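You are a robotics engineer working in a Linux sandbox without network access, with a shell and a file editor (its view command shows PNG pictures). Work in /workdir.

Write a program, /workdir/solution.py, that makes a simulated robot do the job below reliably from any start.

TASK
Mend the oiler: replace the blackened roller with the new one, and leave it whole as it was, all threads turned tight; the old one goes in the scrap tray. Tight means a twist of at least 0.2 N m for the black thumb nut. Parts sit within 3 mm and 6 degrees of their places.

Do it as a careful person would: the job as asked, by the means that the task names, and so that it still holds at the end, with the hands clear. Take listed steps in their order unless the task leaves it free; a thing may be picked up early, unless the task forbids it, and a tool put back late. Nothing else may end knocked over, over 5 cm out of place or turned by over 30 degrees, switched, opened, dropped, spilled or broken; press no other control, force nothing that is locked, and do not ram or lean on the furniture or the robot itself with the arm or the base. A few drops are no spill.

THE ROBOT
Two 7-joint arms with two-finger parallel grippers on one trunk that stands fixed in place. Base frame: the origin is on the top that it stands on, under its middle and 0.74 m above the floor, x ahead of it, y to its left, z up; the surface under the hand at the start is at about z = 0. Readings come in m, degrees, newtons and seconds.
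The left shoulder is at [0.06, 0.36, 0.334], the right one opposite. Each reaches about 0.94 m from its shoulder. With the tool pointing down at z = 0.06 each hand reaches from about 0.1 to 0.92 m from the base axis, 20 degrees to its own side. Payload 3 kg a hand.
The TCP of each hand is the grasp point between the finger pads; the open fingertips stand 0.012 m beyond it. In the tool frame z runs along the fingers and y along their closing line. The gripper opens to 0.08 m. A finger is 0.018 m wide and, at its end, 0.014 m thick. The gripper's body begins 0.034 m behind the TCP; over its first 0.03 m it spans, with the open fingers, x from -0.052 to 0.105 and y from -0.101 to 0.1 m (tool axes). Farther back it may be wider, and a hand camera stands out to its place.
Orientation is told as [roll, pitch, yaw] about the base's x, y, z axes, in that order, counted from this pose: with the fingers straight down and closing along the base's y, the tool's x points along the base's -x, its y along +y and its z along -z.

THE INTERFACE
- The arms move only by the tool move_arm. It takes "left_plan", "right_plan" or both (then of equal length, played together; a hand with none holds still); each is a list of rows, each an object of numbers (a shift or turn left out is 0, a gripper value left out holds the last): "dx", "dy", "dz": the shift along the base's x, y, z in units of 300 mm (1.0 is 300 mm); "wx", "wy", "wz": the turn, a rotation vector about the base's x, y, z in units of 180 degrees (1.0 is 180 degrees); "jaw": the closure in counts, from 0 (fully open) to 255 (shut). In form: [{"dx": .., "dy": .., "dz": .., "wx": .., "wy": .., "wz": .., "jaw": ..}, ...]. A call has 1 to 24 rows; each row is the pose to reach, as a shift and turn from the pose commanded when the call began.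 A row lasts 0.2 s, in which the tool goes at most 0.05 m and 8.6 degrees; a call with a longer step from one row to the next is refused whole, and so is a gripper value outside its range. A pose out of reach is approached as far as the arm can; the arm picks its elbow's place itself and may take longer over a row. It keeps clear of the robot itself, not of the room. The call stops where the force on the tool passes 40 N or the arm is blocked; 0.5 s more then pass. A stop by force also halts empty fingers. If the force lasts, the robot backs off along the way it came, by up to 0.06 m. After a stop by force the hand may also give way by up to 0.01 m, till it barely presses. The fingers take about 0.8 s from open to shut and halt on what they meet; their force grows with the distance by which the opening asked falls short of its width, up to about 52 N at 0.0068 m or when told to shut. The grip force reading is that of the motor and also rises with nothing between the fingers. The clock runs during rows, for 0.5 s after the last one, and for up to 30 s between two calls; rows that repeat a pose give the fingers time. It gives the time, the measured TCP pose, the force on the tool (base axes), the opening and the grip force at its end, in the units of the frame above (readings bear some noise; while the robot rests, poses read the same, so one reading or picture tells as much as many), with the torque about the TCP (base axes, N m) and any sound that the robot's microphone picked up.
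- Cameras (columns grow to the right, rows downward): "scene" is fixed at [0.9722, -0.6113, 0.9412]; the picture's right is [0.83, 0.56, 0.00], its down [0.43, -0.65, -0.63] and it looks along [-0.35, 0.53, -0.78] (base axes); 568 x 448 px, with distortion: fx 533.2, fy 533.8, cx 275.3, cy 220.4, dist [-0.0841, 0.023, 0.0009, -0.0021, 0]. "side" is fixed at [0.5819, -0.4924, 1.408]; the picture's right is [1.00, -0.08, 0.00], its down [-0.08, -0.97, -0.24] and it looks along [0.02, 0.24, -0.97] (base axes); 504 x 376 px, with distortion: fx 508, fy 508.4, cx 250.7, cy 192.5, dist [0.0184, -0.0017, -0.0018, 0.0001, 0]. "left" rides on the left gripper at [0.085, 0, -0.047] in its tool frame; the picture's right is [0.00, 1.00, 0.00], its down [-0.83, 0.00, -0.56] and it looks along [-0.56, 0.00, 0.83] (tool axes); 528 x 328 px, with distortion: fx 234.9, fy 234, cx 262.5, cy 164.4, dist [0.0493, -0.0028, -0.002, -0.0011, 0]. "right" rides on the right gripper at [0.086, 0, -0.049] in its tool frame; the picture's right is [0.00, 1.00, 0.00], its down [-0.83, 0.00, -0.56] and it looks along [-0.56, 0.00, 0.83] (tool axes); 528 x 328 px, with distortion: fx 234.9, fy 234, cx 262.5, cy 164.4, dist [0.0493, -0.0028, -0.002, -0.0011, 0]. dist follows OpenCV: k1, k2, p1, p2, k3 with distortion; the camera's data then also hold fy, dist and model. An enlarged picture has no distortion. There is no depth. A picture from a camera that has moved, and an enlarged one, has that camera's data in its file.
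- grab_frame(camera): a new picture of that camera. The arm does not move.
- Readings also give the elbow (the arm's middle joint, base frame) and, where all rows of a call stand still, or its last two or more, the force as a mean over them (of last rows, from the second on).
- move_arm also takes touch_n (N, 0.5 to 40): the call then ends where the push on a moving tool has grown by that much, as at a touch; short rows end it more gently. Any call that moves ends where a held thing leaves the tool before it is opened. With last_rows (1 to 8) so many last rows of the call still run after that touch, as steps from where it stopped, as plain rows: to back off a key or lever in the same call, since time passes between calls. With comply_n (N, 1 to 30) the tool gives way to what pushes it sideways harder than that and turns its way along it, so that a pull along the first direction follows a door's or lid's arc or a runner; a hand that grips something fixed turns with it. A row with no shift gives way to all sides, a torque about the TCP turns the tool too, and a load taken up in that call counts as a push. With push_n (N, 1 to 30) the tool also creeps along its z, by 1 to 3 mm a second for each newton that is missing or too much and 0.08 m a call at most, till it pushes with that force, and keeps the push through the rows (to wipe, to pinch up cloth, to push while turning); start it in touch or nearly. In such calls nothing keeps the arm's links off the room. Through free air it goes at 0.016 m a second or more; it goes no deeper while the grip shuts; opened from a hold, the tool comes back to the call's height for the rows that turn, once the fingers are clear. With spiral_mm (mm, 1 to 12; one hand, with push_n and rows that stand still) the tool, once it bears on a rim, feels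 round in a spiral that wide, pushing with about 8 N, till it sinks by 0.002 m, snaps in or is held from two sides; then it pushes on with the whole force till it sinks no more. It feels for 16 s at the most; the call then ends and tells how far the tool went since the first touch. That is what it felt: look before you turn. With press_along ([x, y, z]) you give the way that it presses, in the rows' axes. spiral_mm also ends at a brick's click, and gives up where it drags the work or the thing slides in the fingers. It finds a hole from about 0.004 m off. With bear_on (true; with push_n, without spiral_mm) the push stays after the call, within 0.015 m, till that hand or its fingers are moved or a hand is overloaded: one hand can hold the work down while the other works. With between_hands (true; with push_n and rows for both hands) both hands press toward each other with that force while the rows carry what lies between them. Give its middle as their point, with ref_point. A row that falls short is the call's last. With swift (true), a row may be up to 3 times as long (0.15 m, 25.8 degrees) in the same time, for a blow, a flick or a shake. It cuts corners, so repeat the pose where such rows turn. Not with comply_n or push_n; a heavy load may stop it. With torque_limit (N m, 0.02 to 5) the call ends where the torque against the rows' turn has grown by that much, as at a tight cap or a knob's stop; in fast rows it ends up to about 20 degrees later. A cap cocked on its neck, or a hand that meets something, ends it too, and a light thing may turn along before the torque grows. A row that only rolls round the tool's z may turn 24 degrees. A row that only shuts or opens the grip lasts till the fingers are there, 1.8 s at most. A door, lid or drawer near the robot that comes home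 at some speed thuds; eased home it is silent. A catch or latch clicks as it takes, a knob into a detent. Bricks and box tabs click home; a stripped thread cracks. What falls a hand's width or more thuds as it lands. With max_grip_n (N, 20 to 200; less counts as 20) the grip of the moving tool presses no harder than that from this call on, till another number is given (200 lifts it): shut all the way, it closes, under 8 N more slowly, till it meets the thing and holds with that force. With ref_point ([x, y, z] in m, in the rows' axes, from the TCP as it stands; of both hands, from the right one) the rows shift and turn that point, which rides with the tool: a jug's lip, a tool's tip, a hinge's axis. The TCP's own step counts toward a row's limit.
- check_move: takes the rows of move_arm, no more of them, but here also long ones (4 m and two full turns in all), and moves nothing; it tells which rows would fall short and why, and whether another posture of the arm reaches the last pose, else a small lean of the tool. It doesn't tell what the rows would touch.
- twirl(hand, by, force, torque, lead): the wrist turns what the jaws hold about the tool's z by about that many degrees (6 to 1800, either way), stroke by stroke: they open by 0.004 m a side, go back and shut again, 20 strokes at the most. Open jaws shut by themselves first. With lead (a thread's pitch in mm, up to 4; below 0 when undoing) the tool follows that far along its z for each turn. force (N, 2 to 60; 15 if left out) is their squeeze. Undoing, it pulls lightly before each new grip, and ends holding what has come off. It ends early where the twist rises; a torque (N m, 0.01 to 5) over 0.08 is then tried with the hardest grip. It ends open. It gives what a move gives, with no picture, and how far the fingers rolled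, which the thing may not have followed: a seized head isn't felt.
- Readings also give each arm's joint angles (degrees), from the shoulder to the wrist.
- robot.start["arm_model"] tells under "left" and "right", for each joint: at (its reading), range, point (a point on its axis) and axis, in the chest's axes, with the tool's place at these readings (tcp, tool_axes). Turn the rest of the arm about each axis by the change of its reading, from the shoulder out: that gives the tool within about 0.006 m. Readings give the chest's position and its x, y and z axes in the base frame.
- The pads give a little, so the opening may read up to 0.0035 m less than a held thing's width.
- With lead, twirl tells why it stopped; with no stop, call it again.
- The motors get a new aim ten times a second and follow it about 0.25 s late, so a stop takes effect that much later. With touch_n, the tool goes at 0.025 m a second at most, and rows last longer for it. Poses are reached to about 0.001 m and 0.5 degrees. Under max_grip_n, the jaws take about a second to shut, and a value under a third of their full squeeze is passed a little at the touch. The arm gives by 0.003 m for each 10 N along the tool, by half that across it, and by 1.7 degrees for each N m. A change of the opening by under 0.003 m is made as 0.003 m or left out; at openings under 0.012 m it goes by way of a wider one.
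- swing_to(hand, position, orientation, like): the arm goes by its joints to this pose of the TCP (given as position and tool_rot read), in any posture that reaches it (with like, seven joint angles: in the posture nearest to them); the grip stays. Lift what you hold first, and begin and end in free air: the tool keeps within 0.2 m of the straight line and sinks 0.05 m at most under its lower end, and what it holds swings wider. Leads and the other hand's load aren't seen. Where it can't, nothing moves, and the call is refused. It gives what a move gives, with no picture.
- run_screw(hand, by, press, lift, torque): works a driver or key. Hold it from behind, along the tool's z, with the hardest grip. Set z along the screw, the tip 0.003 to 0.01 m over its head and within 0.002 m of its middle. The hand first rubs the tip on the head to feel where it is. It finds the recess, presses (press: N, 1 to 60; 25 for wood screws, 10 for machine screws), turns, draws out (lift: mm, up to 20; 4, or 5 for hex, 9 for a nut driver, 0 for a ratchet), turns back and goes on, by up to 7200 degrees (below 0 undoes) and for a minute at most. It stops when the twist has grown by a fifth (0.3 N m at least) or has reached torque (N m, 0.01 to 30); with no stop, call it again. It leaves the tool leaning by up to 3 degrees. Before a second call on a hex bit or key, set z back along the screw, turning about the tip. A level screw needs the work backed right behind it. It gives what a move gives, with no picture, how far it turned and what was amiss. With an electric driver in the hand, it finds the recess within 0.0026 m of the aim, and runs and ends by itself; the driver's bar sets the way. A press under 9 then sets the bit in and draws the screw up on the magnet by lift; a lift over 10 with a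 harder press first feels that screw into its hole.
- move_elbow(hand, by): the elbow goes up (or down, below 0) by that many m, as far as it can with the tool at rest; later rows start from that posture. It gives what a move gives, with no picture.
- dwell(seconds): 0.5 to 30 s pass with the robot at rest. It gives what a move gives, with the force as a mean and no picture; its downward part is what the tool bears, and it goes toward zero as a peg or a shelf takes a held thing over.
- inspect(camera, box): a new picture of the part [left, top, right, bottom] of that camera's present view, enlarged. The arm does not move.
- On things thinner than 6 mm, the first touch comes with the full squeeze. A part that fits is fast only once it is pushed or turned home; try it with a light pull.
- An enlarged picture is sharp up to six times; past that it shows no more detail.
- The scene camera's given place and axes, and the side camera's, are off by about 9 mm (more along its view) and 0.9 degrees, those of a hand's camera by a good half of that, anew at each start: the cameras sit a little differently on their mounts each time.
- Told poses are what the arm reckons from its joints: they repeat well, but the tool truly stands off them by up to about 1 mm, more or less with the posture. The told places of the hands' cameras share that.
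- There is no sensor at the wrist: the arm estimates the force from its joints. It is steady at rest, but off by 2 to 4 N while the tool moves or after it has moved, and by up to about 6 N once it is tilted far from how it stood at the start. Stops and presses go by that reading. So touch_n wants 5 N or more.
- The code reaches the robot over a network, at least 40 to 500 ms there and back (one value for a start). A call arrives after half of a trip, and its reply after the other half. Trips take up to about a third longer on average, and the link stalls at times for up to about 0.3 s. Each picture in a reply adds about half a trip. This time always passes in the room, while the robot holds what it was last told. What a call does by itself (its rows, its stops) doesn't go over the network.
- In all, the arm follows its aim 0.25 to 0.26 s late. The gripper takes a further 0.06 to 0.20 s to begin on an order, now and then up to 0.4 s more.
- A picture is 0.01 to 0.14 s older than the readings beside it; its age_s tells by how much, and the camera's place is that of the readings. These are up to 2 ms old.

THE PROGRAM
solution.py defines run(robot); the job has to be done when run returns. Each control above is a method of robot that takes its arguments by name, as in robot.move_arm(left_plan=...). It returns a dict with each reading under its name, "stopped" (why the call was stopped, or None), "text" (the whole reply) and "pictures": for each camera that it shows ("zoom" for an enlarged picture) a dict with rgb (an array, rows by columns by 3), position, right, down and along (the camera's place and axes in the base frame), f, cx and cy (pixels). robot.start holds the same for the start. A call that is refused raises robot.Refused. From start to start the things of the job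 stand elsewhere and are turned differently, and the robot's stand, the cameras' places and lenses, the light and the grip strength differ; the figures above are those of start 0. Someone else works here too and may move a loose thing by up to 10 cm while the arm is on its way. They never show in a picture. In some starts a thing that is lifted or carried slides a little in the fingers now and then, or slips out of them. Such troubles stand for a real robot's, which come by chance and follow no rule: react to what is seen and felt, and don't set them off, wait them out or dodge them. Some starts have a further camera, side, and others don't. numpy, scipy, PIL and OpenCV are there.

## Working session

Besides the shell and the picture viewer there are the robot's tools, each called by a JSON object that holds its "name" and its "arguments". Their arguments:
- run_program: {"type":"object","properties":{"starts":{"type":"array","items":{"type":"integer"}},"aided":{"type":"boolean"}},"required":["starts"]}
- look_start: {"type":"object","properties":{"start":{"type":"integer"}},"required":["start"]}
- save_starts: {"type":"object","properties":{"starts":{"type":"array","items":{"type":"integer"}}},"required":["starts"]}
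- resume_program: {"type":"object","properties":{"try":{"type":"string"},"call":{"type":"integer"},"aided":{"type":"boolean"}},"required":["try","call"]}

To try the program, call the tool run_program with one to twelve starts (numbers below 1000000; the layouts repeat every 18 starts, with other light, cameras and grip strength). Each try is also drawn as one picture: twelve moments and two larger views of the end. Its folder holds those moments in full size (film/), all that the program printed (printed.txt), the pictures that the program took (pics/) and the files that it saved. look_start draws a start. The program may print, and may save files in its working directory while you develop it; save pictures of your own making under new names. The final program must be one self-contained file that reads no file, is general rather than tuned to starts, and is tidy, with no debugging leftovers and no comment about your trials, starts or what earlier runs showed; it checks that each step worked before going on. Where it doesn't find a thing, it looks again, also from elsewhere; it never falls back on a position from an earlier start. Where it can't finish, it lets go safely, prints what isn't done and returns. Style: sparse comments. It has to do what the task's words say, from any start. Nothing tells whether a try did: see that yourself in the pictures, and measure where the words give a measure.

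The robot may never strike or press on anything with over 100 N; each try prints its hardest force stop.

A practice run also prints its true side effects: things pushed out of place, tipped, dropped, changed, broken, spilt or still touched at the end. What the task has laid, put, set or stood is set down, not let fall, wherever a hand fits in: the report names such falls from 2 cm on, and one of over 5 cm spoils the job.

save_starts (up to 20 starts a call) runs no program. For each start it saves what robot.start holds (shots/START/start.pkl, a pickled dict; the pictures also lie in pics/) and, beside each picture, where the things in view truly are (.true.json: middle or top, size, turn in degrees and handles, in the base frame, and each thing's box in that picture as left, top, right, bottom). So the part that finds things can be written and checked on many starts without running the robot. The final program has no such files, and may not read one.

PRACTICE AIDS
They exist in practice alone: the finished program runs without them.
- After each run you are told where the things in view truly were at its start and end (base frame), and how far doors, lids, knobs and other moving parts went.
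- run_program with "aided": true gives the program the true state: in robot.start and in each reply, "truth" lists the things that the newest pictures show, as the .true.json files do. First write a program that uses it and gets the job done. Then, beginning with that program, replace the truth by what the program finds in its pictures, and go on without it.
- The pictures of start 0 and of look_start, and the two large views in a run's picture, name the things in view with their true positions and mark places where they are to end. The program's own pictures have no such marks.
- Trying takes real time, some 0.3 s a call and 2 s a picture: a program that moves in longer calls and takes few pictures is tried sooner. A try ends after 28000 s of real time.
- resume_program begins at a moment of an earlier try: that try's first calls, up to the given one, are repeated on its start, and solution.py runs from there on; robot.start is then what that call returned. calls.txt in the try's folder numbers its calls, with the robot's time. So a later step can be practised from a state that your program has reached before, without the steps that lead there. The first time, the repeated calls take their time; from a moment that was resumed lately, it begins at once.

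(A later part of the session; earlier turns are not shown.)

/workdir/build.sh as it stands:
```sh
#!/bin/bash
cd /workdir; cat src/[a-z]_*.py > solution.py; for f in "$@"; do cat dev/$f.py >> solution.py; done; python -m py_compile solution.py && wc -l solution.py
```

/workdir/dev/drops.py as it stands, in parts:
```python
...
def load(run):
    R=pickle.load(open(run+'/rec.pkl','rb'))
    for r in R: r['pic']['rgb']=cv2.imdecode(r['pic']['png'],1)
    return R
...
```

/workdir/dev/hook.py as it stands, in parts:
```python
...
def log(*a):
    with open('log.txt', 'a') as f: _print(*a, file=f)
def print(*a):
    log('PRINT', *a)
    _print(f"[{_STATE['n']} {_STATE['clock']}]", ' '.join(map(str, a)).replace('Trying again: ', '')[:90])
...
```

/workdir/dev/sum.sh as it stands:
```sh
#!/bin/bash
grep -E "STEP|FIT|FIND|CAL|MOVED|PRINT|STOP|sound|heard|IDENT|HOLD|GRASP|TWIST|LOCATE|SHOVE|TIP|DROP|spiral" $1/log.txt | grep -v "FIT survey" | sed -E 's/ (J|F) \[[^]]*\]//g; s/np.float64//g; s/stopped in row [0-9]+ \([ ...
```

{"name": "run_program", "arguments": {"starts": [216,217,219,220,223,224,228,229,230,231,232,233], "aided": true}}

```text
start 216: the program ran to its end; ended at 775 s after 409 calls; force stops 0; side effects: none; picture: runs/041_start216/film.png
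truly, at the start (base frame, m): new roller middle [0.684, -0.265, 0.015], turned -55.0 degrees; yellow upper roller middle [0.6, -0.145, 0.06], turned 0.0 degrees; red wick bar middle [0.6, -0.145, 0.082], turned 0.0 degrees; oiler bridge middle [0.6, -0.145, 0.115], turned 0.0 degrees; black thumb nut middle [0.543, -0.163, 0.107], turned 0.0 degrees; black thumb nut middle [0.657, -0.127, 0.107], turned 0.0 degrees; blackened roller middle [0.6, -0.145, 0.03], turned 0.0 degrees; scrap tray top [0.865, -0.03, 0.004], turned 0.0 degrees; oiler leaflet middle [0.597, 0.222, 0.133], turned -11.0 degrees; grey parts tray middle [0.335, -0.075, 0.008], turned 0.0 degrees; wooden roller rest middle [0.782, -0.231, 0.016], turned -16.0 degrees
truly, at the end (base frame, m): new roller middle [0.599, -0.145, 0.03], turned -180.0 degrees; yellow upper roller middle [0.599, -0.145, 0.06], turned 0.0 degrees; red wick bar middle [0.599, -0.145, 0.082], turned 0.0 degrees; oiler bridge middle [0.599, -0.145, 0.115], turned 0.0 degrees; black thumb nut middle [0.543, -0.163, 0.107], turned -50.0 degrees; black thumb nut middle [0.657, -0.127, 0.107], turned -10.0 degrees; blackened roller middle [0.856, -0.028, 0.019], turned 0.0 degrees; scrap tray top [0.865, -0.03, 0.004], turned 0.0 degrees; grey parts tray middle [0.335, -0.075, 0.008], turned 0.0 degrees; wooden roller rest middle [0.782, -0.231, 0.016], turned -16.0 degrees; oiler leaflet middle [0.597, 0.222, 0.133], turned -11.0 degrees
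end 409 775.0

start 217: the program ran to its end; ended at 1155 s after 533 calls; force stops 0; side effects: none; picture: runs/041_start217/film.png
truly, at the start (base frame, m): new roller middle [0.371, 0.229, 0.015], turned -165.0 degrees; yellow upper roller middle [0.6, 0.145, 0.06], turned -180.0 degrees; oiler bridge middle [0.6, 0.145, 0.115], turned 180.0 degrees; black thumb nut middle [0.657, 0.163, 0.107], turned -180.0 degrees; black thumb nut middle [0.543, 0.127, 0.107], turned -180.0 degrees; blackened roller middle [0.6, 0.145, 0.03], turned -180.0 degrees; scrap tray top [0.335, 0.03, 0.004], turned -180.0 degrees; oiler leaflet middle [0.517, -0.231, 0.133], turned 174.0 degrees; wooden roller rest middle [0.36, 0.16, 0.016], turned -180.0 degrees; scrap tray middle [0.335, 0.03, 0.015], turned -180.0 degrees; grey parts tray middle [0.865, 0.075, 0.008], turned -180.0 degrees
truly, at the end (base frame, m): new roller middle [0.6, 0.145, 0.03], turned 180.0 degrees; yellow upper roller middle [0.601, 0.145, 0.06], turned 180.0 degrees; oiler bridge middle [0.599, 0.146, 0.115], turned -180.0 degrees; black thumb nut middle [0.657, 0.163, 0.107], turned 47.0 degrees; black thumb nut middle [0.543, 0.127, 0.107], turned 52.0 degrees; blackened roller middle [0.335, 0.029, 0.019], turned 180.0 degrees; scrap tray top [0.335, 0.03, 0.004], turned -180.0 degrees; wooden roller rest middle [0.36, 0.16, 0.016], turned -180.0 degrees; scrap tray middle [0.335, 0.03, 0.015], turned -180.0 degrees; oiler leaflet middle [0.517, -0.231, 0.133], turned 174.0 degrees; grey parts tray middle [0.865, 0.075, 0.008], turned -180.0 degrees
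[80 209.2] the part slipped out of the fingers
[160 394.0] the part slipped out of the fingers
[202 512.9] the wick bar first had to be rolled off its side
[314 722.8] the part slipped out of the fingers
[423 928.4] the part slipped out of the fingers
end 533 1154.5

start 219: the program ran to its end; ended at 884 s after 399 calls; force stops 1, the hardest at 40 N; side effects: none; picture: runs/041_start219/film.png
truly, at the start (base frame, m): new roller middle [0.351, 0.293, 0.015], turned 75.0 degrees; yellow upper roller middle [0.6, 0.145, 0.06], turned 180.0 degrees; red wick bar middle [0.6, 0.145, 0.082], turned 180.0 degrees; oiler bridge middle [0.6, 0.145, 0.115], turned 180.0 degrees; black thumb nut middle [0.657, 0.163, 0.107], turned 180.0 degrees; black thumb nut middle [0.543, 0.127, 0.107], turned 180.0 degrees; blackened roller middle [0.6, 0.145, 0.03], turned 180.0 degrees; scrap tray top [0.419, 0.05, 0.004], turned -179.0 degrees; oiler leaflet middle [0.608, -0.197, 0.133], turned 170.0 degrees; wooden roller rest middle [0.447, 0.318, 0.016], turned -150.0 degrees; scrap tray middle [0.419, 0.05, 0.015], turned -179.0 degrees
truly, at the end (base frame, m): new roller middle [0.6, 0.144, 0.03], turned 0.0 degrees; yellow upper roller middle [0.601, 0.144, 0.06], turned 180.0 degrees; red wick bar middle [0.6, 0.145, 0.082], turned 180.0 degrees; oiler bridge middle [0.6, 0.144, 0.115], turned 180.0 degrees; black thumb nut middle [0.657, 0.163, 0.107], turned 163.0 degrees; black thumb nut middle [0.543, 0.127, 0.107], turned 61.0 degrees; blackened roller middle [0.421, 0.047, 0.019], turned -178.0 degrees; scrap tray top [0.419, 0.05, 0.004], turned -179.0 degrees; scrap tray middle [0.419, 0.05, 0.015], turned -179.0 degrees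; wooden roller rest middle [0.447, 0.318, 0.016], turned -150.0 degrees; oiler leaflet middle [0.608, -0.197, 0.133], turned 170.0 degrees; grey parts tray middle [0.865, 0.075, 0.008], turned 180.0 degrees
[136 350.9] the part slipped out of the fingers
end 399 883.7

start 220: the program ran to its end; ended at 795 s after 406 calls; force stops 0; side effects: none; picture: runs/041_start220/film.png
truly, at the start (base frame, m): new roller middle [0.56, -0.07, 0.015], turned -165.0 degrees; yellow upper roller middle [0.6, -0.145, 0.06], turned 0.0 degrees; red wick bar middle [0.6, -0.145, 0.082], turned 0.0 degrees; oiler bridge middle [0.6, -0.145, 0.115], turned 0.0 degrees; black thumb nut middle [0.543, -0.163, 0.107], turned 0.0 degrees; black thumb nut middle [0.657, -0.127, 0.107], turned 0.0 degrees; blackened roller middle [0.6, -0.145, 0.03], turned 0.0 degrees; scrap tray top [0.865, -0.03, 0.004], turned 0.0 degrees; oiler leaflet middle [0.475, 0.226, 0.133], turned -10.0 degrees; grey parts tray middle [0.335, -0.075, 0.008], turned 0.0 degrees
truly, at the end (base frame, m): new roller middle [0.6, -0.145, 0.03], turned -180.0 degrees; yellow upper roller middle [0.601, -0.145, 0.06], turned 0.0 degrees; red wick bar middle [0.601, -0.145, 0.082], turned 0.0 degrees; oiler bridge middle [0.599, -0.146, 0.115], turned 0.0 degrees; black thumb nut middle [0.543, -0.163, 0.107], turned -83.0 degrees; black thumb nut middle [0.657, -0.127, 0.107], turned 82.0 degrees; blackened roller middle [0.865, -0.029, 0.019], turned 0.0 degrees; scrap tray top [0.865, -0.03, 0.004], turned 0.0 degrees; grey parts tray middle [0.335, -0.075, 0.008], turned 0.0 degrees; wooden roller rest middle [0.84, -0.16, 0.016], turned 0.0 degrees; oiler leaflet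 middle [0.475, 0.226, 0.133], turned -10.0 degrees
[51 120.1] the part slipped out of the fingers
end 406 795.0

start 223: the program ran to its end; ended at 760 s after 407 calls; force stops 0; side effects: none; picture: runs/041_start223/film.png
truly, at the start (base frame, m): new roller middle [0.677, -0.231, 0.015], turned -145.0 degrees; yellow upper roller middle [0.6, -0.145, 0.06], turned 0.0 degrees; oiler bridge middle [0.6, -0.145, 0.115], turned 0.0 degrees; black thumb nut middle [0.543, -0.163, 0.107], turned 0.0 degrees; black thumb nut middle [0.657, -0.127, 0.107], turned 0.0 degrees; blackened roller middle [0.6, -0.145, 0.03], turned 0.0 degrees; scrap tray top [0.865, -0.03, 0.004], turned 0.0 degrees; oiler leaflet middle [0.662, 0.199, 0.133], turned 10.0 degrees
truly, at the end (base frame, m): new roller middle [0.6, -0.145, 0.03], turned 180.0 degrees; yellow upper roller middle [0.6, -0.145, 0.06], turned 0.0 degrees; oiler bridge middle [0.601, -0.145, 0.115], turned 0.0 degrees; black thumb nut middle [0.543, -0.163, 0.107], turned 68.0 degrees; black thumb nut middle [0.657, -0.127, 0.107], turned -9.0 degrees; blackened roller middle [0.855, -0.028, 0.019], turned 0.0 degrees; scrap tray top [0.865, -0.03, 0.004], turned 0.0 degrees; grey parts tray middle [0.335, -0.075, 0.008], turned 0.0 degrees; wooden roller rest middle [0.84, -0.16, 0.016], turned 0.0 degrees; oiler leaflet middle [0.662, 0.199, 0.133], turned 10.0 degrees
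end 407 759.9

start 224: the program ran to its end; ended at 860 s after 395 calls; force stops 0; side effects: none; picture: runs/041_start224/film.png
truly, at the start (base frame, m): new roller middle [0.581, -0.211, 0.015], turned -11.0 degrees; yellow upper roller middle [0.55, -0.145, 0.06], turned 0.0 degrees; oiler bridge middle [0.55, -0.145, 0.115], turned 0.0 degrees; black thumb nut middle [0.493, -0.163, 0.107], turned 0.0 degrees; black thumb nut middle [0.607, -0.127, 0.107], turned 0.0 degrees; blackened roller middle [0.55, -0.145, 0.03], turned 0.0 degrees; scrap tray top [0.815, -0.03, 0.004], turned 0.0 degrees; oiler leaflet middle [0.465, 0.169, 0.133], turned 0.0 degrees
truly, at the end (base frame, m): new roller middle [0.549, -0.145, 0.03], turned -180.0 degrees; yellow upper roller middle [0.55, -0.145, 0.06], turned 0.0 degrees; red wick bar middle [0.549, -0.145, 0.082], turned 0.0 degrees; oiler bridge middle [0.551, -0.144, 0.115], turned 0.0 degrees; black thumb nut middle [0.493, -0.163, 0.107], turned 71.0 degrees; black thumb nut middle [0.607, -0.127, 0.107], turned 82.0 degrees; blackened roller middle [0.805, -0.029, 0.019], turned 0.0 degrees; scrap tray top [0.815, -0.03, 0.004], turned 0.0 degrees; grey parts tray middle [0.285, -0.075, 0.008], turned 0.0 degrees; oiler leaflet middle [0.465, 0.169, 0.133], turned 0.0 degrees; wooden roller rest middle [0.79, -0.16, 0.016], turned 0.0 degrees
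end 395 859.9

start 228: the program ran to its end; ended at 800 s after 377 calls; force stops 0; side effects: none; picture: runs/041_start228/film.png
truly, at the start (base frame, m): new roller middle [0.818, -0.334, 0.015], turned -119.0 degrees; yellow upper roller middle [0.6, -0.145, 0.06], turned 0.0 degrees; red wick bar middle [0.6, -0.145, 0.082], turned 0.0 degrees; oiler bridge middle [0.6, -0.145, 0.115], turned 0.0 degrees; black thumb nut middle [0.543, -0.163, 0.107], turned 0.0 degrees; black thumb nut middle [0.657, -0.127, 0.107], turned 0.0 degrees; blackened roller middle [0.6, -0.145, 0.03], turned 0.0 degrees; scrap tray top [0.865, -0.03, 0.004], turned 0.0 degrees; oiler leaflet middle [0.672, 0.222, 0.133], turned -20.0 degrees; wooden roller rest middle [0.741, -0.294, 0.016], turned 14.0 degrees; grey parts tray middle [0.335, -0.075, 0.008], turned 0.0 degrees
truly, at the end (base frame, m): new roller middle [0.601, -0.145, 0.03], turned 180.0 degrees; yellow upper roller middle [0.6, -0.145, 0.06], turned 0.0 degrees; red wick bar middle [0.601, -0.145, 0.082], turned 0.0 degrees; oiler bridge middle [0.601, -0.144, 0.115], turned 0.0 degrees; black thumb nut middle [0.543, -0.163, 0.107], turned 161.0 degrees; black thumb nut middle [0.657, -0.127, 0.107], turned -99.0 degrees; blackened roller middle [0.854, -0.03, 0.019], turned 0.0 degrees; scrap tray top [0.865, -0.03, 0.004], turned 0.0 degrees; grey parts tray middle [0.335, -0.075, 0.008], turned 0.0 degrees; wooden roller rest middle [0.741, -0.294, 0.016], turned 14.0 degrees
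end 377 800.1

start 229: the program ran to its end; ended at 844 s after 410 calls; force stops 0; side effects: none; picture: runs/041_start229/film.png
truly, at the start (base frame, m): new roller middle [0.632, -0.064, 0.015], turned 31.0 degrees; yellow upper roller middle [0.6, -0.145, 0.06], turned 0.0 degrees; red wick bar middle [0.6, -0.145, 0.082], turned 0.0 degrees; oiler bridge middle [0.6, -0.145, 0.115], turned 0.0 degrees; black thumb nut middle [0.543, -0.163, 0.107], turned 0.0 degrees; black thumb nut middle [0.657, -0.127, 0.107], turned 0.0 degrees; blackened roller middle [0.6, -0.145, 0.03], turned 0.0 degrees; scrap tray top [0.865, -0.03, 0.004], turned 0.0 degrees; oiler leaflet middle [0.674, 0.2, 0.133], turned -1.0 degrees
truly, at the end (base frame, m): new roller middle [0.6, -0.145, 0.03], turned 0.0 degrees; yellow upper roller middle [0.6, -0.145, 0.06], turned 0.0 degrees; red wick bar middle [0.6, -0.145, 0.082], turned 0.0 degrees; oiler bridge middle [0.6, -0.145, 0.115], turned 0.0 degrees; black thumb nut middle [0.543, -0.163, 0.107], turned -81.0 degrees; black thumb nut middle [0.657, -0.127, 0.107], turned -8.0 degrees; blackened roller middle [0.855, -0.028, 0.019], turned 0.0 degrees; scrap tray top [0.865, -0.03, 0.004], turned 0.0 degrees; grey parts tray middle [0.335, -0.075, 0.008], turned 0.0 degrees; wooden roller rest middle [0.84, -0.16, 0.016], turned 0.0 degrees; oiler leaflet middle [0.674, 0.2, 0.133], turned -1.0 degrees
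end 410 843.5

start 230: the program ran to its end; ended at 801 s after 376 calls; force stops 0; side effects: none; picture: runs/041_start230/film.png
truly, at the start (base frame, m): new roller middle [0.578, 0.226, 0.015], turned -126.0 degrees; yellow upper roller middle [0.495, 0.15, 0.06], turned 90.0 degrees; oiler bridge middle [0.495, 0.15, 0.115], turned 90.0 degrees; black thumb nut middle [0.513, 0.093, 0.107], turned 90.0 degrees; black thumb nut middle [0.477, 0.207, 0.107], turned 90.0 degrees; blackened roller middle [0.495, 0.15, 0.03], turned 90.0 degrees; scrap tray top [0.38, 0.415, 0.004], turned 90.0 degrees; scrap tray middle [0.38, 0.415, 0.015], turned 90.0 degrees; wooden roller rest middle [0.51, 0.39, 0.016], turned 90.0 degrees; grey parts tray middle [0.425, -0.115, 0.008], turned 90.0 degrees
truly, at the end (base frame, m): new roller middle [0.495, 0.15, 0.03], turned -90.0 degrees; yellow upper roller middle [0.495, 0.149, 0.06], turned 90.0 degrees; oiler bridge middle [0.495, 0.15, 0.115], turned 90.0 degrees; black thumb nut middle [0.513, 0.093, 0.107], turned 130.0 degrees; black thumb nut middle [0.477, 0.207, 0.107], turned -170.0 degrees; blackened roller middle [0.379, 0.414, 0.019], turned 90.0 degrees; scrap tray top [0.38, 0.415, 0.004], turned 90.0 degrees; grey parts tray middle [0.425, -0.115, 0.008], turned 90.0 degrees; oiler leaflet middle [0.166, 0.026, 0.133], turned 92.0 degrees; wooden roller rest middle [0.51, 0.39, 0.016], turned 90.0 degrees
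[100 263.1] the bridge could not be set down there
end 376 800.7

start 231: the program ran to its end; ended at 739 s after 388 calls; force stops 0; side effects: none; picture: runs/041_start231/film.png
truly, at the start (base frame, m): new roller middle [0.619, -0.24, 0.015], turned -37.0 degrees; yellow upper roller middle [0.6, -0.145, 0.06], turned 0.0 degrees; oiler bridge middle [0.6, -0.145, 0.115], turned 0.0 degrees; black thumb nut middle [0.543, -0.163, 0.107], turned 0.0 degrees; black thumb nut middle [0.657, -0.127, 0.107], turned 0.0 degrees; blackened roller middle [0.6, -0.145, 0.03], turned 0.0 degrees; scrap tray top [0.798, -0.058, 0.004], turned -175.0 degrees; oiler leaflet middle [0.657, 0.238, 0.133], turned 4.0 degrees; grey parts tray middle [0.335, -0.075, 0.008], turned 0.0 degrees; scrap tray middle [0.798, -0.058, 0.015], turned -175.0 degrees
truly, at the end (base frame, m): new roller middle [0.6, -0.145, 0.03], turned 180.0 degrees; yellow upper roller middle [0.6, -0.145, 0.06], turned 0.0 degrees; oiler bridge middle [0.6, -0.145, 0.115], turned 0.0 degrees; black thumb nut middle [0.543, -0.163, 0.107], turned 99.0 degrees; black thumb nut middle [0.657, -0.127, 0.107], turned 79.0 degrees; blackened roller middle [0.796, -0.057, 0.019], turned 5.0 degrees; scrap tray top [0.798, -0.058, 0.004], turned -175.0 degrees; grey parts tray middle [0.335, -0.075, 0.008], turned 0.0 degrees; scrap tray middle [0.798, -0.058, 0.015], turned -175.0 degrees; wooden roller rest middle [0.84, -0.16, 0.016], turned 0.0 degrees
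[154 340.3] the part slipped out of the fingers
end 388 738.8

start 232: the program ran to its end; ended at 1161 s after 569 calls; force stops 0; side effects: none; picture: runs/041_start232/film.png
truly, at the start (base frame, m): new roller middle [0.606, -0.243, 0.015], turned -17.0 degrees; yellow upper roller middle [0.5, -0.145, 0.06], turned 0.0 degrees; red wick bar middle [0.5, -0.145, 0.082], turned 0.0 degrees; oiler bridge middle [0.5, -0.145, 0.115], turned 0.0 degrees; black thumb nut middle [0.443, -0.163, 0.107], turned 0.0 degrees; black thumb nut middle [0.557, -0.127, 0.107], turned 0.0 degrees; blackened roller middle [0.5, -0.145, 0.03], turned 0.0 degrees; scrap tray top [0.765, -0.03, 0.004], turned 0.0 degrees; oiler leaflet middle [0.517, 0.198, 0.133], turned -8.0 degrees; scrap tray middle [0.765, -0.03, 0.015], turned 0.0 degrees
truly, at the end (base frame, m): new roller middle [0.5, -0.145, 0.03], turned 180.0 degrees; yellow upper roller middle [0.5, -0.145, 0.06], turned 0.0 degrees; red wick bar middle [0.5, -0.145, 0.082], turned 0.0 degrees; oiler bridge middle [0.5, -0.145, 0.115], turned 0.0 degrees; black thumb nut middle [0.443, -0.163, 0.107], turned 36.0 degrees; black thumb nut middle [0.557, -0.127, 0.107], turned 173.0 degrees; blackened roller middle [0.764, -0.027, 0.019], turned 0.0 degrees; scrap tray top [0.765, -0.03, 0.004], turned 0.0 degrees; grey parts tray middle [0.235, -0.075, 0.008], turned 0.0 degrees; wooden roller rest middle [0.74, -0.16, 0.016], turned 0.0 degrees; oiler leaflet middle [0.517, 0.198, 0.133], turned -8.0 degrees
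[76 192.5] the part slipped out of the fingers
[139 309.3] the part slipped out of the fingers
[340 645.7] the part slipped out of the fingers
[445 912.9] the first thumb nut first had to be pushed into the open
[486 1007.9] the part slipped out of the fingers
end 569 1160.5

start 233: the program ran to its end; ended at 805 s after 409 calls; force stops 0; side effects: none; picture: runs/041_start233/film.png
truly, at the start (base frame, m): new roller middle [0.774, -0.366, 0.015], turned -148.0 degrees; yellow upper roller middle [0.5, -0.145, 0.06], turned 0.0 degrees; oiler bridge middle [0.5, -0.145, 0.115], turned 0.0 degrees; black thumb nut middle [0.443, -0.163, 0.107], turned 0.0 degrees; black thumb nut middle [0.557, -0.127, 0.107], turned 0.0 degrees; blackened roller middle [0.5, -0.145, 0.03], turned 0.0 degrees; scrap tray top [0.765, -0.03, 0.004], turned 0.0 degrees; scrap tray middle [0.765, -0.03, 0.015], turned 0.0 degrees; oiler leaflet middle [0.487, 0.228, 0.133], turned -17.0 degrees; wooden roller rest middle [0.722, -0.216, 0.016], turned -3.0 degrees
truly, at the end (base frame, m): new roller middle [0.499, -0.145, 0.03], turned -180.0 degrees; yellow upper roller middle [0.499, -0.145, 0.06], turned 0.0 degrees; oiler bridge middle [0.501, -0.145, 0.115], turned 0.0 degrees; black thumb nut middle [0.443, -0.163, 0.107], turned -57.0 degrees; black thumb nut middle [0.557, -0.127, 0.107], turned 80.0 degrees; blackened roller middle [0.755, -0.029, 0.019], turned 0.0 degrees; scrap tray top [0.765, -0.03, 0.004], turned 0.0 degrees; grey parts tray middle [0.235, -0.075, 0.008], turned 0.0 degrees; wooden roller rest middle [0.722, -0.216, 0.016], turned -3.0 degrees; oiler leaflet middle [0.487, 0.228, 0.133], turned -17.0 degrees
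[178 390.0] the yellow roller is no longer seen in its place
end 409 805.4
```

```bash
cd /workdir && grep -H "passed its limit" runs/041*/log.txt | sed -E 's/ J \[[^]]*\]//' | cut -c1-200; grep -B7 -A6 "could not be set" runs/041_start230/log.txt | cut -c1-230; cat > dev/audit.py <<'EOF'
import sys,glob,re,pickle
for run in sorted(glob.glob(sys.argv[1])):
    L=open(run+'/log.txt').read(); parks=[s.count('set_down>let_go>grip') for s in L.split('STEP')[1:]]
    tw=[float(b)-float(a) for a,b in re.findall(r'TWIST 0.033 (\S+) \S+\n(?:.*\n)*?   TWIST 0 \S+ (\S+)',L)]
    R=pickle.load(open(run+'/rec.pkl','rb')); w=[t for r in R for t in r['truth'] or [] if 'wick' in t['name'] and 'centre' in t][-1:]
    print(run[5:],parks,[round(t,2) for t in tw],w and (w[0]['centre'],w[0]['yaw'],w[0]['tilt']))
EOF
python dev/audit.py 'runs/041*'
```

```text
runs/041_start219/log.txt:175 437.9 put_in>park>set_down>lower [0.3743, 0.1592, 0.0187] [0.0, 0.0, -14.7] F [0.0, 0.4, -0.9] Tz 0.03 op 0.0289 47.4 STOP stopped in row 12 (left hand): the force on the
95 252.2 take_off>pick>take>lift>rise>go [0.4946, 0.1515, 0.1647] [0.1, -0.3, -0.1] F [-0.2, -0.5, -3.5] Tz -0.05 op 0.0277 41.1 J [30, 5, -4, 141, 0, 34, 26] 
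96 257.1 take_off>park>travel>go [0.615, 0.4207, 0.1651] [0.2, -0.3, -0.1] F [0.3, -1.6, -3.2] Tz 0.03 op 0.0277 40.8 J [8, 16, -14, 126, 6, 39, -10] 
97 LOOK take_off>park>check_hold>look
   HOLD bridge [0.1, 0.9, 0.4, 0.4, -0.3, 0.3] err [1.7, -0.2, 0.3] 0.3 true [0.615, 0.42, 0.156] 0
98 259.5 take_off>park>set_down>go [0.6156, 0.4215, 0.0762] [-0.4, 0.2, -0.1] F [0.5, -1.0, -3.7] Tz -0.04 op 0.0277 41.0 J [8, 27, -13, 124, 13, 30, -16] 
99 261.9 take_off>park>set_down>lower [0.6155, 0.4216, 0.0447] [-0.4, 0.2, -0.1] F [0.7, -1.0, -0.5] Tz -0.03 op 0.0272 40.4 J [6, 32, -12, 124, 14, 26, -17] STOP stopped in row 8 (left hand): the force on the tool changed by as m
100 263.1 take_off>park>set_down>lower [0.6158, 0.4217, 0.0445] [-0.4, 0.2, -0.1] F [1.3, -1.7, -0.4] Tz -0.06 op 0.0272 40.7 J [6, 32, -12, 123, 14, 26, -17] STOP stopped in row 2 (left hand): the force on the tool changed by as 
PRINT Trying again: the bridge could not be set down there
101 265.5 recover>rise>go [0.6154, 0.4217, 0.1652] [-0.4, 0.2, -0.1] F [1.0, 0.0, -2.2] Tz 0.02 op 0.0272 41.0 J [9, 16, -16, 125, 7, 40, -12] 
102 269.5 take_off>park>travel>go [0.6752, 0.3605, 0.1647] [-0.1, 0.3, 44.5] F [0.2, 0.1, -3.7] Tz 0.12 op 0.0272 41.4 J [18, 25, -19, 112, 12, 45, 37] 
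103 LOOK take_off>park>check_hold>look
   HOLD bridge [-1.9, 0.3, -9.4, -1.6, -1.9, -1.3] err [1.1, 1.0, 3.6] -1.4 true [0.675, 0.36, 0.143] 0
104 271.8 take_off>park>set_down>go [0.6746, 0.3619, 0.0856] [1.2, 1.7, 45.5] F [0.1, -0.9, -2.4] Tz 0.07 op 0.0272 41.1 J [16, 34, -17, 111, 15, 40, 35] 
105 275.5 take_off>park>set_down>lower [0.6753, 0.3622, 0.0441] [1.0, 1.7, 45.3] F [0.3, -1.8, -0.4] Tz 0.14 op 0.0272 40.9 J [14, 39, -15, 109, 17, 36, 34] STOP stopped in row 14 (left hand): the force on the tool changed by as m
041_start216 [1, 1, 1, 1, 1, 3, 0, 0, 0, 0, 0, 0] [0.57, 0.34] ([0.599, -0.145, 0.082], 0.0, 0)
041_start217 [1, 2, 1, 1, 1, 1, 0, 0, 0, 0, 0, 1] [0.45, 0.51] ([0.6, 0.145, 0.082], -180.0, 0)
041_start219 [1, 1, 1, 1, 1, 1, 1, 0, 0, 0, 0, 0] [0.5, 0.42] ([0.6, 0.145, 0.082], 180.0, 0)
041_start220 [0, 1, 1, 1, 1, 2, 0, 0, 0, 0, 0, 0] [0.4, 0.42] ([0.601, -0.145, 0.082], 0.0, 0)
041_start223 [1, 1, 1, 1, 1, 2, 1, 0, 0, 0, 0, 0] [0.3, 0.43] ([0.6, -0.145, 0.082], 0.0, 0)
041_start224 [1, 1, 1, 1, 1, 2, 1, 0, 0, 0, 0, 0] [0.49, 0.4] ([0.549, -0.145, 0.082], 0.0, 0)
041_start228 [1, 1, 1, 1, 1, 2, 0, 0, 0, 0, 0, 0] [0.48, 0.41] ([0.601, -0.145, 0.082], 0.0, 0)
041_start229 [1, 1, 1, 1, 1, 2, 1, 0, 0, 0, 0, 0] [0.41, 0.52] ([0.6, -0.145, 0.082], 0.0, 0)
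041_start230 [1, 1, 1, 1, 1, 1, 0, 0, 0, 0, 0, 0] [0.5, 0.46] ([0.495, 0.149, 0.082], 90.0, 0)
041_start231 [1, 1, 1, 1, 1, 1, 0, 0, 0, 0, 0, 0] [0.34, 0.54] ([0.6, -0.145, 0.082], 0.0, 0)
041_start232 [1, 1, 1, 1, 1, 1, 0, 0, 0, 0, 0, 1] [0.38, 0.44] ([0.5, -0.145, 0.082], 0.0, 0)
041_start233 [1, 1, 1, 1, 1, 1, 1, 1, 0, 0, 0, 0] [0.38, 0.43] ([0.5, -0.145, 0.082], 0.0, 0)
```

```bash
cd /workdir && dev/sum.sh runs/041_start216 170 | sed -n '/STEP 5/,/STEP 6/p' | grep -v "FIT confirm"; grep -E "scrap>(set_down|travel)" runs/041_start216/log.txt | cut -c1-170
```

```text
STEP 5 blackened roller throw_out call 128
   GRASP blackened roller [-12.0, 0.0, 18.0, 0.0, 0.0, 0.0] hand [588.9, -146.0, 33.0, 0.0, 0.0, -0.1]
   HOLD blackened roller [0.8, 0.0, 0.8, 0.0, -0.6, -0.2] err [2.7, -0.4, 1.2] -0.1 true [0.833, -0.333, 0.162] 0
   GRASP blackened roller [-40.0, 0.0, 18.0, 0.0, 15.0, 180.0] hand [808.5, -307.4, 18.0, 0.0, 15.0, 134.8]
   GRASP blackened roller [8.0, -0.0, 18.0, 0.0, 0.0, 180.0] hand [840.9, -340.7, 18.0, 0.0, 0.0, 134.6]
   HOLD blackened roller [0.5, 0.1, 0.4, -0.0, -0.4, 0.1] err [-0.7, 0.1, 0.3] -0.2 true [0.384, -0.386, 0.163] 0
158 355.1 throw_out>park>set_down>lower [0.3765, -0.3857, 0.0169] [-0.2, 0.2, -0.4] Tz -0.1 op 0.0292 41.9 STOP  touch
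   GRASP blackened roller [-40.0, 0.0, 18.0, 0.0, 15.0, 180.0] hand [425.2, -385.7, 18.0, 0.0, 15.0, -0.1]
   GRASP blackened roller [-40.0, 0.0, 18.0, 0.0, 15.0, 180.0] hand [424.1, -385.8, 18.0, 0.0, 15.0, -0.2]
   FIND scrap tray [([865.7, -30.6, 0.2], 0.57)] err [0.7, -0.6, 0.2] 0.1 true [0.865, -0.03, 0.015] 0
   HOLD blackened roller [-0.4, 0.3, -0.6, -0.0, 0.5, 0.1] err [1.1, -2.4, -0.5] 0.2 true [0.855, -0.029, 0.164] 0
   FIT scrap blackened roller 0.84 delta [0.6, 1.1, -1.0, 0.0, 0.0, -0.1] err [0.4, -1.5, -1.2] -0.1 true [0.856, -0.028, 0.019] 0
STEP 6 new roller put_in call 180
171 375.5 throw_out>scrap>travel>rise>go [0.424, -0.3857, 0.2196] [0.1, 15.0, -0.1] F [-0.8, 0.4, 0.0] Tz -0.29 op 0.0294 42.5 J [-58, -22, 54, 149, 18, 62, -19] 
172 379.5 throw_out>scrap>travel>go [0.7345, -0.1047, 0.2196] [0.1, -0.1, 112.2] F [-0.5, 0.0, 0.3] Tz -0.13 op 0.0294 41.5 J [-18, 53, 57, 79, -45, 72, -70] 
174 382.8 throw_out>scrap>travel>go [0.8153, -0.0312, 0.1667] [-0.2, 15.1, -180.0] F [-0.4, -0.1, 0.6] Tz -0.14 op 0.0294 42.3 J [-3, 69, 55, 57, -63, 64, -134] 
176 384.6 throw_out>scrap>set_down>go [0.8148, -0.0303, 0.0679] [-0.3, 14.6, 179.9] F [0.7, 0.1, 0.1] Tz -0.19 op 0.0294 41.8 J [1, 78, 50, 53, -64, 57, -133] 
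177 388.0 throw_out>scrap>set_down>lower [0.815, -0.0303, 0.0221] [-0.3, 14.9, 179.8] F [-2.3, -0.8, 4.4] Tz -0.08 op 0.0294 42.9 J [3, 82, 47, 48, -65, 54, -134] 
178 389.0 throw_out>scrap>set_down>let_go>grip [0.815, -0.0301, 0.0201] [-0.3, 14.2, 179.8] F [-1.3, -1.2, 1.4] Tz 0.05 op 0.0393 0.2 J [4, 83, 48, 46, -64, 55, -135] 
179 391.4 throw_out>scrap>set_down>let_go>rise>go [0.8152, -0.03, 0.1652] [-0.3, 14.2, 179.8] F [0.1, 0.1, -0.1] Tz -0.09 op 0.0393 0.0 J [-2, 70, 54, 55, -62, 65, -134] 
```

```bash
cd /workdir && ./build.sh && cp solution.py final_v2.py && grep -n -E "truth|pickle|open\(" solution.py; awk 'length>125{print FNR": "length}' solution.py; grep -n "#" solution.py | cut -c1-170
```

```text
1477 solution.py
13:CARRY = 0.165       # height of the TCP at which a held part clears the whole oiler
14:HIGH = 0.36         # height of the TCP at which the hand clears the leaflet
15:STEEPEST = 47       # degrees by which the hand may lean
16:TIGHT = 0.2         # the twist, in N m, that a thumb nut has to take
27:# ---------------------------------------------------------------- geometry
152:# ---------------------------------------------------------------- the things of the job
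158:    colour: tuple           # least and most log(R/G), log(B/G) and log(G), counted from the table's
160:    patch: tuple            # half length and half width of the coloured area seen from above
161:    middle: float           # height of that area
162:    width: float = 0.0      # between the fingers
163:    grasp: float = 0.0      # height of the TCP over the origin
164:    falls: tuple = ()       # the rolls, pitches and yaws with which it may lie after a fall
165:    rests: tuple = ()       # the rolls and pitches at which it can stand, each with the tilt from which it settles
166:    proof: float = 0.58     # the share of its edges that has to be seen where it lies after a fall
169:    lost: bool = False      # the pose is only a guess
219:THREAD, LEAD, LOOSE = 0.006, 0.00075, 0.033     # a nut's whole travel, its travel in a stroke, an opening clear of it
273:# ---------------------------------------------------------------- pictures
572:# ---------------------------------------------------------------- the arm
604:        self.load = None        # the width of what the fingers should be holding
753:# ---------------------------------------------------------------- ways to hold a part
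817:# ---------------------------------------------------------------- what is known of the bench
827:        self.snags = []                        # poses of the hand that have been tried in vain
828:        self.held, self.hold = None, None      # the part in the hand, and its pose in the hand's frame
829:        self.tipped = False                    # the wick has been tipped where it lies
1022:# ---------------------------------------------------------------- where to grip and where to lay things
1187:# ---------------------------------------------------------------- the job
1384:        twist = arm.resistance(0)[-3:].mean() - idle        # the fingers stick and slip; the nut takes the peaks
```

{"name": "run_program", "arguments": {"starts": [306,307,308,309,310,311,312,313,314]}}

```text
start 306: the program ran to its end; ended at 715 s after 376 calls; force stops 0; side effects: none; picture: runs/042_start306/film.png
truly, at the start (base frame, m): new roller middle [0.684, -0.265, 0.015], turned -55.0 degrees; yellow upper roller middle [0.6, -0.145, 0.06], turned 0.0 degrees; red wick bar middle [0.6, -0.145, 0.082], turned 0.0 degrees; oiler bridge middle [0.6, -0.145, 0.115], turned 0.0 degrees; black thumb nut middle [0.543, -0.163, 0.107], turned 0.0 degrees; black thumb nut middle [0.657, -0.127, 0.107], turned 0.0 degrees; blackened roller middle [0.6, -0.145, 0.03], turned 0.0 degrees; scrap tray top [0.865, -0.03, 0.004], turned 0.0 degrees; oiler leaflet middle [0.597, 0.222, 0.133], turned -11.0 degrees; scrap tray middle [0.865, -0.03, 0.015], turned 0.0 degrees
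truly, at the end (base frame, m): new roller middle [0.6, -0.145, 0.03], turned -180.0 degrees; yellow upper roller middle [0.6, -0.145, 0.06], turned 0.0 degrees; oiler bridge middle [0.6, -0.145, 0.115], turned 0.0 degrees; black thumb nut middle [0.543, -0.163, 0.107], turned 10.0 degrees; black thumb nut middle [0.657, -0.127, 0.107], turned 80.0 degrees; blackened roller middle [0.857, -0.029, 0.019], turned -180.0 degrees; scrap tray top [0.865, -0.03, 0.004], turned 0.0 degrees; grey parts tray middle [0.335, -0.075, 0.008], turned 0.0 degrees; wooden roller rest middle [0.782, -0.231, 0.016], turned -16.0 degrees; oiler leaflet middle [0.597, 0.222, 0.133], turned -11.0 degrees

start 307: the program ran to its end; ended at 971 s after 413 calls; force stops 0; side effects: none; picture: runs/042_start307/film.png
truly, at the start (base frame, m): new roller middle [0.371, 0.229, 0.015], turned -165.0 degrees; yellow upper roller middle [0.6, 0.145, 0.06], turned -180.0 degrees; red wick bar middle [0.6, 0.145, 0.082], turned -180.0 degrees; oiler bridge middle [0.6, 0.145, 0.115], turned 180.0 degrees; black thumb nut middle [0.657, 0.163, 0.107], turned -180.0 degrees; black thumb nut middle [0.543, 0.127, 0.107], turned -180.0 degrees; blackened roller middle [0.6, 0.145, 0.03], turned -180.0 degrees; scrap tray top [0.335, 0.03, 0.004], turned -180.0 degrees; oiler leaflet middle [0.517, -0.231, 0.133], turned 174.0 degrees; wooden roller rest middle [0.36, 0.16, 0.016], turned -180.0 degrees
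truly, at the end (base frame, m): new roller middle [0.6, 0.145, 0.03], turned 180.0 degrees; yellow upper roller middle [0.6, 0.145, 0.06], turned 180.0 degrees; oiler bridge middle [0.599, 0.146, 0.115], turned 180.0 degrees; black thumb nut middle [0.657, 0.163, 0.107], turned 15.0 degrees; black thumb nut middle [0.543, 0.127, 0.107], turned 61.0 degrees; blackened roller middle [0.325, 0.027, 0.019], turned -180.0 degrees; scrap tray top [0.335, 0.03, 0.004], turned -180.0 degrees; wooden roller rest middle [0.36, 0.16, 0.016], turned -180.0 degrees; scrap tray middle [0.335, 0.03, 0.015], turned -180.0 degrees; oiler leaflet middle [0.517, -0.231, 0.133], turned 174.0 degrees; grey parts tray middle [0.865, 0.075, 0.008], turned -180.0 degrees
Trying again: the part slipped out of the fingers
Trying again: the bridge is no longer seen in its place

start 308: the program ran to its end; ended at 741 s after 255 calls; force stops 0; side effects: none; picture: runs/042_start308/film.png
truly, at the start (base frame, m): new roller middle [0.607, -0.323, 0.015], turned 15.0 degrees; yellow upper roller middle [0.5, -0.145, 0.06], turned 0.0 degrees; oiler bridge middle [0.5, -0.145, 0.115], turned 0.0 degrees; black thumb nut middle [0.443, -0.163, 0.107], turned 0.0 degrees; black thumb nut middle [0.557, -0.127, 0.107], turned 0.0 degrees; blackened roller middle [0.5, -0.145, 0.03], turned 0.0 degrees; scrap tray top [0.765, -0.03, 0.004], turned 0.0 degrees; oiler leaflet middle [0.595, 0.244, 0.133], turned 13.0 degrees; wooden roller rest middle [0.696, -0.276, 0.016], turned -4.0 degrees
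truly, at the end (base frame, m): new roller middle [0.607, -0.323, 0.015], turned 15.0 degrees; yellow upper roller middle [0.5, -0.145, 0.06], turned 0.0 degrees; red wick bar middle [0.5, -0.145, 0.082], turned 0.0 degrees; oiler bridge middle [0.5, -0.145, 0.115], turned 0.0 degrees; black thumb nut middle [0.501, -0.281, 0.007], turned -178.0 degrees; black thumb nut middle [0.834, -0.196, 0.007], turned -147.0 degrees; blackened roller middle [0.5, -0.145, 0.03], turned 0.0 degrees; scrap tray top [0.765, -0.03, 0.004], turned 0.0 degrees; grey parts tray middle [0.235, -0.075, 0.008], turned 0.0 degrees; oiler leaflet middle [0.595, 0.244, 0.133], turned 13.0 degrees
Trying again: the part slipped out of the fingers
Stopped, as the second thumb nut was not found. Not done: take off the second thumb nut, take off the bridge, take off the wick bar, take off the yellow roller, scrap the blackened roller, put in the new roller, put in the yellow roller, put in the wick bar, put in the bridge, fasten the second thumb nut, fasten the first thumb nut

start 309: the program ran to its end; ended at 733 s after 370 calls; force stops 0; side effects: none; picture: runs/042_start309/film.png
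truly, at the start (base frame, m): new roller middle [0.351, 0.293, 0.015], turned 75.0 degrees; yellow upper roller middle [0.6, 0.145, 0.06], turned -180.0 degrees; oiler bridge middle [0.6, 0.145, 0.115], turned 180.0 degrees; black thumb nut middle [0.657, 0.163, 0.107], turned -180.0 degrees; black thumb nut middle [0.543, 0.127, 0.107], turned -180.0 degrees; blackened roller middle [0.6, 0.145, 0.03], turned -180.0 degrees; scrap tray top [0.419, 0.05, 0.004], turned -178.0 degrees; oiler leaflet middle [0.608, -0.196, 0.133], turned 170.0 degrees; wooden roller rest middle [0.447, 0.318, 0.016], turned -150.0 degrees; scrap tray middle [0.419, 0.05, 0.015], turned -178.0 degrees; grey parts tray middle [0.865, 0.075, 0.008], turned -180.0 degrees
truly, at the end (base frame, m): new roller middle [0.601, 0.145, 0.03], turned 0.0 degrees; yellow upper roller middle [0.601, 0.145, 0.06], turned 180.0 degrees; oiler bridge middle [0.601, 0.145, 0.115], turned -180.0 degrees; black thumb nut middle [0.657, 0.163, 0.107], turned 75.0 degrees; black thumb nut middle [0.543, 0.127, 0.107], turned -116.0 degrees; blackened roller middle [0.42, 0.049, 0.019], turned -179.0 degrees; scrap tray top [0.419, 0.05, 0.004], turned -179.0 degrees; scrap tray middle [0.419, 0.05, 0.015], turned -179.0 degrees; wooden roller rest middle [0.447, 0.318, 0.016], turned -150.0 degrees; oiler leaflet middle [0.608, -0.196, 0.133], turned 170.0 degrees; grey parts tray middle [0.865, 0.075, 0.008], turned -180.0 degrees

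start 310: the program ran to its end; ended at 878 s after 391 calls; force stops 1, the hardest at 40 N; side effects: none; picture: runs/042_start310/film.png
truly, at the start (base frame, m): new roller middle [0.56, -0.07, 0.015], turned -165.0 degrees; yellow upper roller middle [0.6, -0.145, 0.06], turned 0.0 degrees; oiler bridge middle [0.6, -0.145, 0.115], turned 0.0 degrees; black thumb nut middle [0.543, -0.163, 0.107], turned 0.0 degrees; black thumb nut middle [0.657, -0.127, 0.107], turned 0.0 degrees; blackened roller middle [0.6, -0.145, 0.03], turned 0.0 degrees; scrap tray top [0.865, -0.03, 0.004], turned 0.0 degrees; oiler leaflet middle [0.475, 0.226, 0.133], turned -10.0 degrees; grey parts tray middle [0.335, -0.075, 0.008], turned 0.0 degrees
truly, at the end (base frame, m): new roller middle [0.601, -0.145, 0.03], turned 180.0 degrees; yellow upper roller middle [0.601, -0.145, 0.06], turned 0.0 degrees; oiler bridge middle [0.601, -0.145, 0.115], turned 0.0 degrees; black thumb nut middle [0.543, -0.163, 0.107], turned -78.0 degrees; black thumb nut middle [0.657, -0.127, 0.107], turned 80.0 degrees; blackened roller middle [0.864, -0.028, 0.019], turned 0.0 degrees; scrap tray top [0.865, -0.03, 0.004], turned 0.0 degrees; grey parts tray middle [0.335, -0.075, 0.008], turned 0.0 degrees; wooden roller rest middle [0.84, -0.16, 0.016], turned 0.0 degrees; oiler leaflet middle [0.475, 0.226, 0.133], turned -10.0 degrees

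start 311: the program ran to its end; ended at 797 s after 422 calls; force stops 0; side effects: none; picture: runs/042_start311/film.png
truly, at the start (base frame, m): new roller middle [0.641, -0.248, 0.015], turned 148.0 degrees; yellow upper roller middle [0.5, -0.145, 0.06], turned 0.0 degrees; red wick bar middle [0.5, -0.145, 0.082], turned 0.0 degrees; oiler bridge middle [0.5, -0.145, 0.115], turned 0.0 degrees; black thumb nut middle [0.443, -0.163, 0.107], turned 0.0 degrees; black thumb nut middle [0.557, -0.127, 0.107], turned 0.0 degrees; blackened roller middle [0.5, -0.145, 0.03], turned 0.0 degrees; scrap tray top [0.765, -0.03, 0.004], turned 0.0 degrees; oiler leaflet middle [0.395, 0.24, 0.133], turned 9.0 degrees; scrap tray middle [0.765, -0.03, 0.015], turned 0.0 degrees; wooden roller rest middle [0.74, -0.16, 0.016], turned 0.0 degrees
truly, at the end (base frame, m): new roller middle [0.501, -0.145, 0.03], turned 0.0 degrees; yellow upper roller middle [0.5, -0.145, 0.06], turned 0.0 degrees; red wick bar middle [0.5, -0.145, 0.082], turned 0.0 degrees; oiler bridge middle [0.5, -0.145, 0.115], turned 0.0 degrees; black thumb nut middle [0.443, -0.163, 0.107], turned -49.0 degrees; black thumb nut middle [0.557, -0.127, 0.107], turned -10.0 degrees; blackened roller middle [0.776, -0.029, 0.019], turned 180.0 degrees; scrap tray top [0.765, -0.03, 0.004], turned 0.0 degrees; grey parts tray middle [0.235, -0.075, 0.008], turned 0.0 degrees; wooden roller rest middle [0.74, -0.16, 0.016], turned 0.0 degrees
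Trying again: the part slipped out of the fingers
Trying again: the yellow roller is no longer seen in its place
Trying again: the part slipped out of the fingers

start 312: the program ran to its end; ended at 796 s after 376 calls; force stops 0; side effects: none; picture: runs/042_start312/film.png
truly, at the start (base frame, m): new roller middle [0.582, -0.203, 0.015], turned 5.0 degrees; yellow upper roller middle [0.5, -0.145, 0.06], turned 0.0 degrees; oiler bridge middle [0.5, -0.145, 0.115], turned 0.0 degrees; black thumb nut middle [0.443, -0.163, 0.107], turned 0.0 degrees; black thumb nut middle [0.557, -0.127, 0.107], turned 0.0 degrees; blackened roller middle [0.5, -0.145, 0.03], turned 0.0 degrees; scrap tray top [0.765, -0.03, 0.004], turned 0.0 degrees; oiler leaflet middle [0.505, 0.209, 0.133], turned -4.0 degrees; scrap tray middle [0.765, -0.03, 0.015], turned 0.0 degrees; wooden roller rest middle [0.74, -0.16, 0.016], turned 0.0 degrees
truly, at the end (base frame, m): new roller middle [0.499, -0.145, 0.03], turned 0.0 degrees; yellow upper roller middle [0.5, -0.145, 0.06], turned 0.0 degrees; oiler bridge middle [0.5, -0.145, 0.115], turned 0.0 degrees; black thumb nut middle [0.443, -0.163, 0.107], turned 38.0 degrees; black thumb nut middle [0.557, -0.127, 0.107], turned -74.0 degrees; blackened roller middle [0.764, -0.029, 0.019], turned 0.0 degrees; scrap tray top [0.765, -0.03, 0.004], turned 0.0 degrees; grey parts tray middle [0.235, -0.075, 0.008], turned 0.0 degrees; wooden roller rest middle [0.74, -0.16, 0.016], turned 0.0 degrees; oiler leaflet middle [0.505, 0.209, 0.133], turned -4.0 degrees

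start 313: the program ran to its end; ended at 845 s after 405 calls; force stops 0; side effects: none; picture: runs/042_start313/film.png
truly, at the start (base frame, m): new roller middle [0.677, -0.231, 0.015], turned -145.0 degrees; yellow upper roller middle [0.6, -0.145, 0.06], turned 0.0 degrees; red wick bar middle [0.6, -0.145, 0.082], turned 0.0 degrees; oiler bridge middle [0.6, -0.145, 0.115], turned 0.0 degrees; black thumb nut middle [0.543, -0.163, 0.107], turned 0.0 degrees; black thumb nut middle [0.657, -0.127, 0.107], turned 0.0 degrees; blackened roller middle [0.6, -0.145, 0.03], turned 0.0 degrees; scrap tray top [0.865, -0.03, 0.004], turned 0.0 degrees; oiler leaflet middle [0.662, 0.199, 0.133], turned 10.0 degrees; grey parts tray middle [0.335, -0.075, 0.008], turned 0.0 degrees; scrap tray middle [0.865, -0.03, 0.015], turned 0.0 degrees
truly, at the end (base frame, m): new roller middle [0.6, -0.145, 0.03], turned 180.0 degrees; yellow upper roller middle [0.601, -0.144, 0.06], turned 0.0 degrees; oiler bridge middle [0.6, -0.145, 0.115], turned 0.0 degrees; black thumb nut middle [0.543, -0.163, 0.107], turned 70.0 degrees; black thumb nut middle [0.657, -0.127, 0.107], turned -11.0 degrees; blackened roller middle [0.856, -0.028, 0.019], turned 1.0 degrees; scrap tray top [0.865, -0.03, 0.004], turned 0.0 degrees; grey parts tray middle [0.335, -0.075, 0.008], turned 0.0 degrees; wooden roller rest middle [0.84, -0.16, 0.016], turned 0.0 degrees; oiler leaflet middle [0.662, 0.199, 0.133], turned 10.0 degrees

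start 314: the program ran to its end; ended at 824 s after 414 calls; force stops 1, the hardest at 40 N; side effects: none; picture: runs/042_start314/film.png
truly, at the start (base frame, m): new roller middle [0.581, -0.211, 0.015], turned -11.0 degrees; yellow upper roller middle [0.55, -0.145, 0.06], turned 0.0 degrees; oiler bridge middle [0.55, -0.145, 0.115], turned 0.0 degrees; black thumb nut middle [0.493, -0.163, 0.107], turned 0.0 degrees; black thumb nut middle [0.607, -0.127, 0.107], turned 0.0 degrees; blackened roller middle [0.55, -0.145, 0.03], turned 0.0 degrees; scrap tray top [0.815, -0.03, 0.004], turned 0.0 degrees; oiler leaflet middle [0.465, 0.169, 0.133], turned 0.0 degrees; scrap tray middle [0.815, -0.03, 0.015], turned 0.0 degrees
truly, at the end (base frame, m): new roller middle [0.549, -0.145, 0.03], turned 180.0 degrees; yellow upper roller middle [0.55, -0.145, 0.06], turned 0.0 degrees; red wick bar middle [0.548, -0.145, 0.082], turned 0.0 degrees; oiler bridge middle [0.551, -0.145, 0.115], turned 0.0 degrees; black thumb nut middle [0.493, -0.163, 0.107], turned 125.0 degrees; black thumb nut middle [0.607, -0.127, 0.107], turned 81.0 degrees; blackened roller middle [0.804, -0.028, 0.019], turned 0.0 degrees; scrap tray top [0.815, -0.03, 0.004], turned 0.0 degrees; grey parts tray middle [0.285, -0.075, 0.008], turned 0.0 degrees; oiler leaflet middle [0.465, 0.169, 0.133], turned 0.0 degrees; wooden roller rest middle [0.79, -0.16, 0.016], turned 0.0 degrees
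Trying again: the part slipped out of the fingers
```

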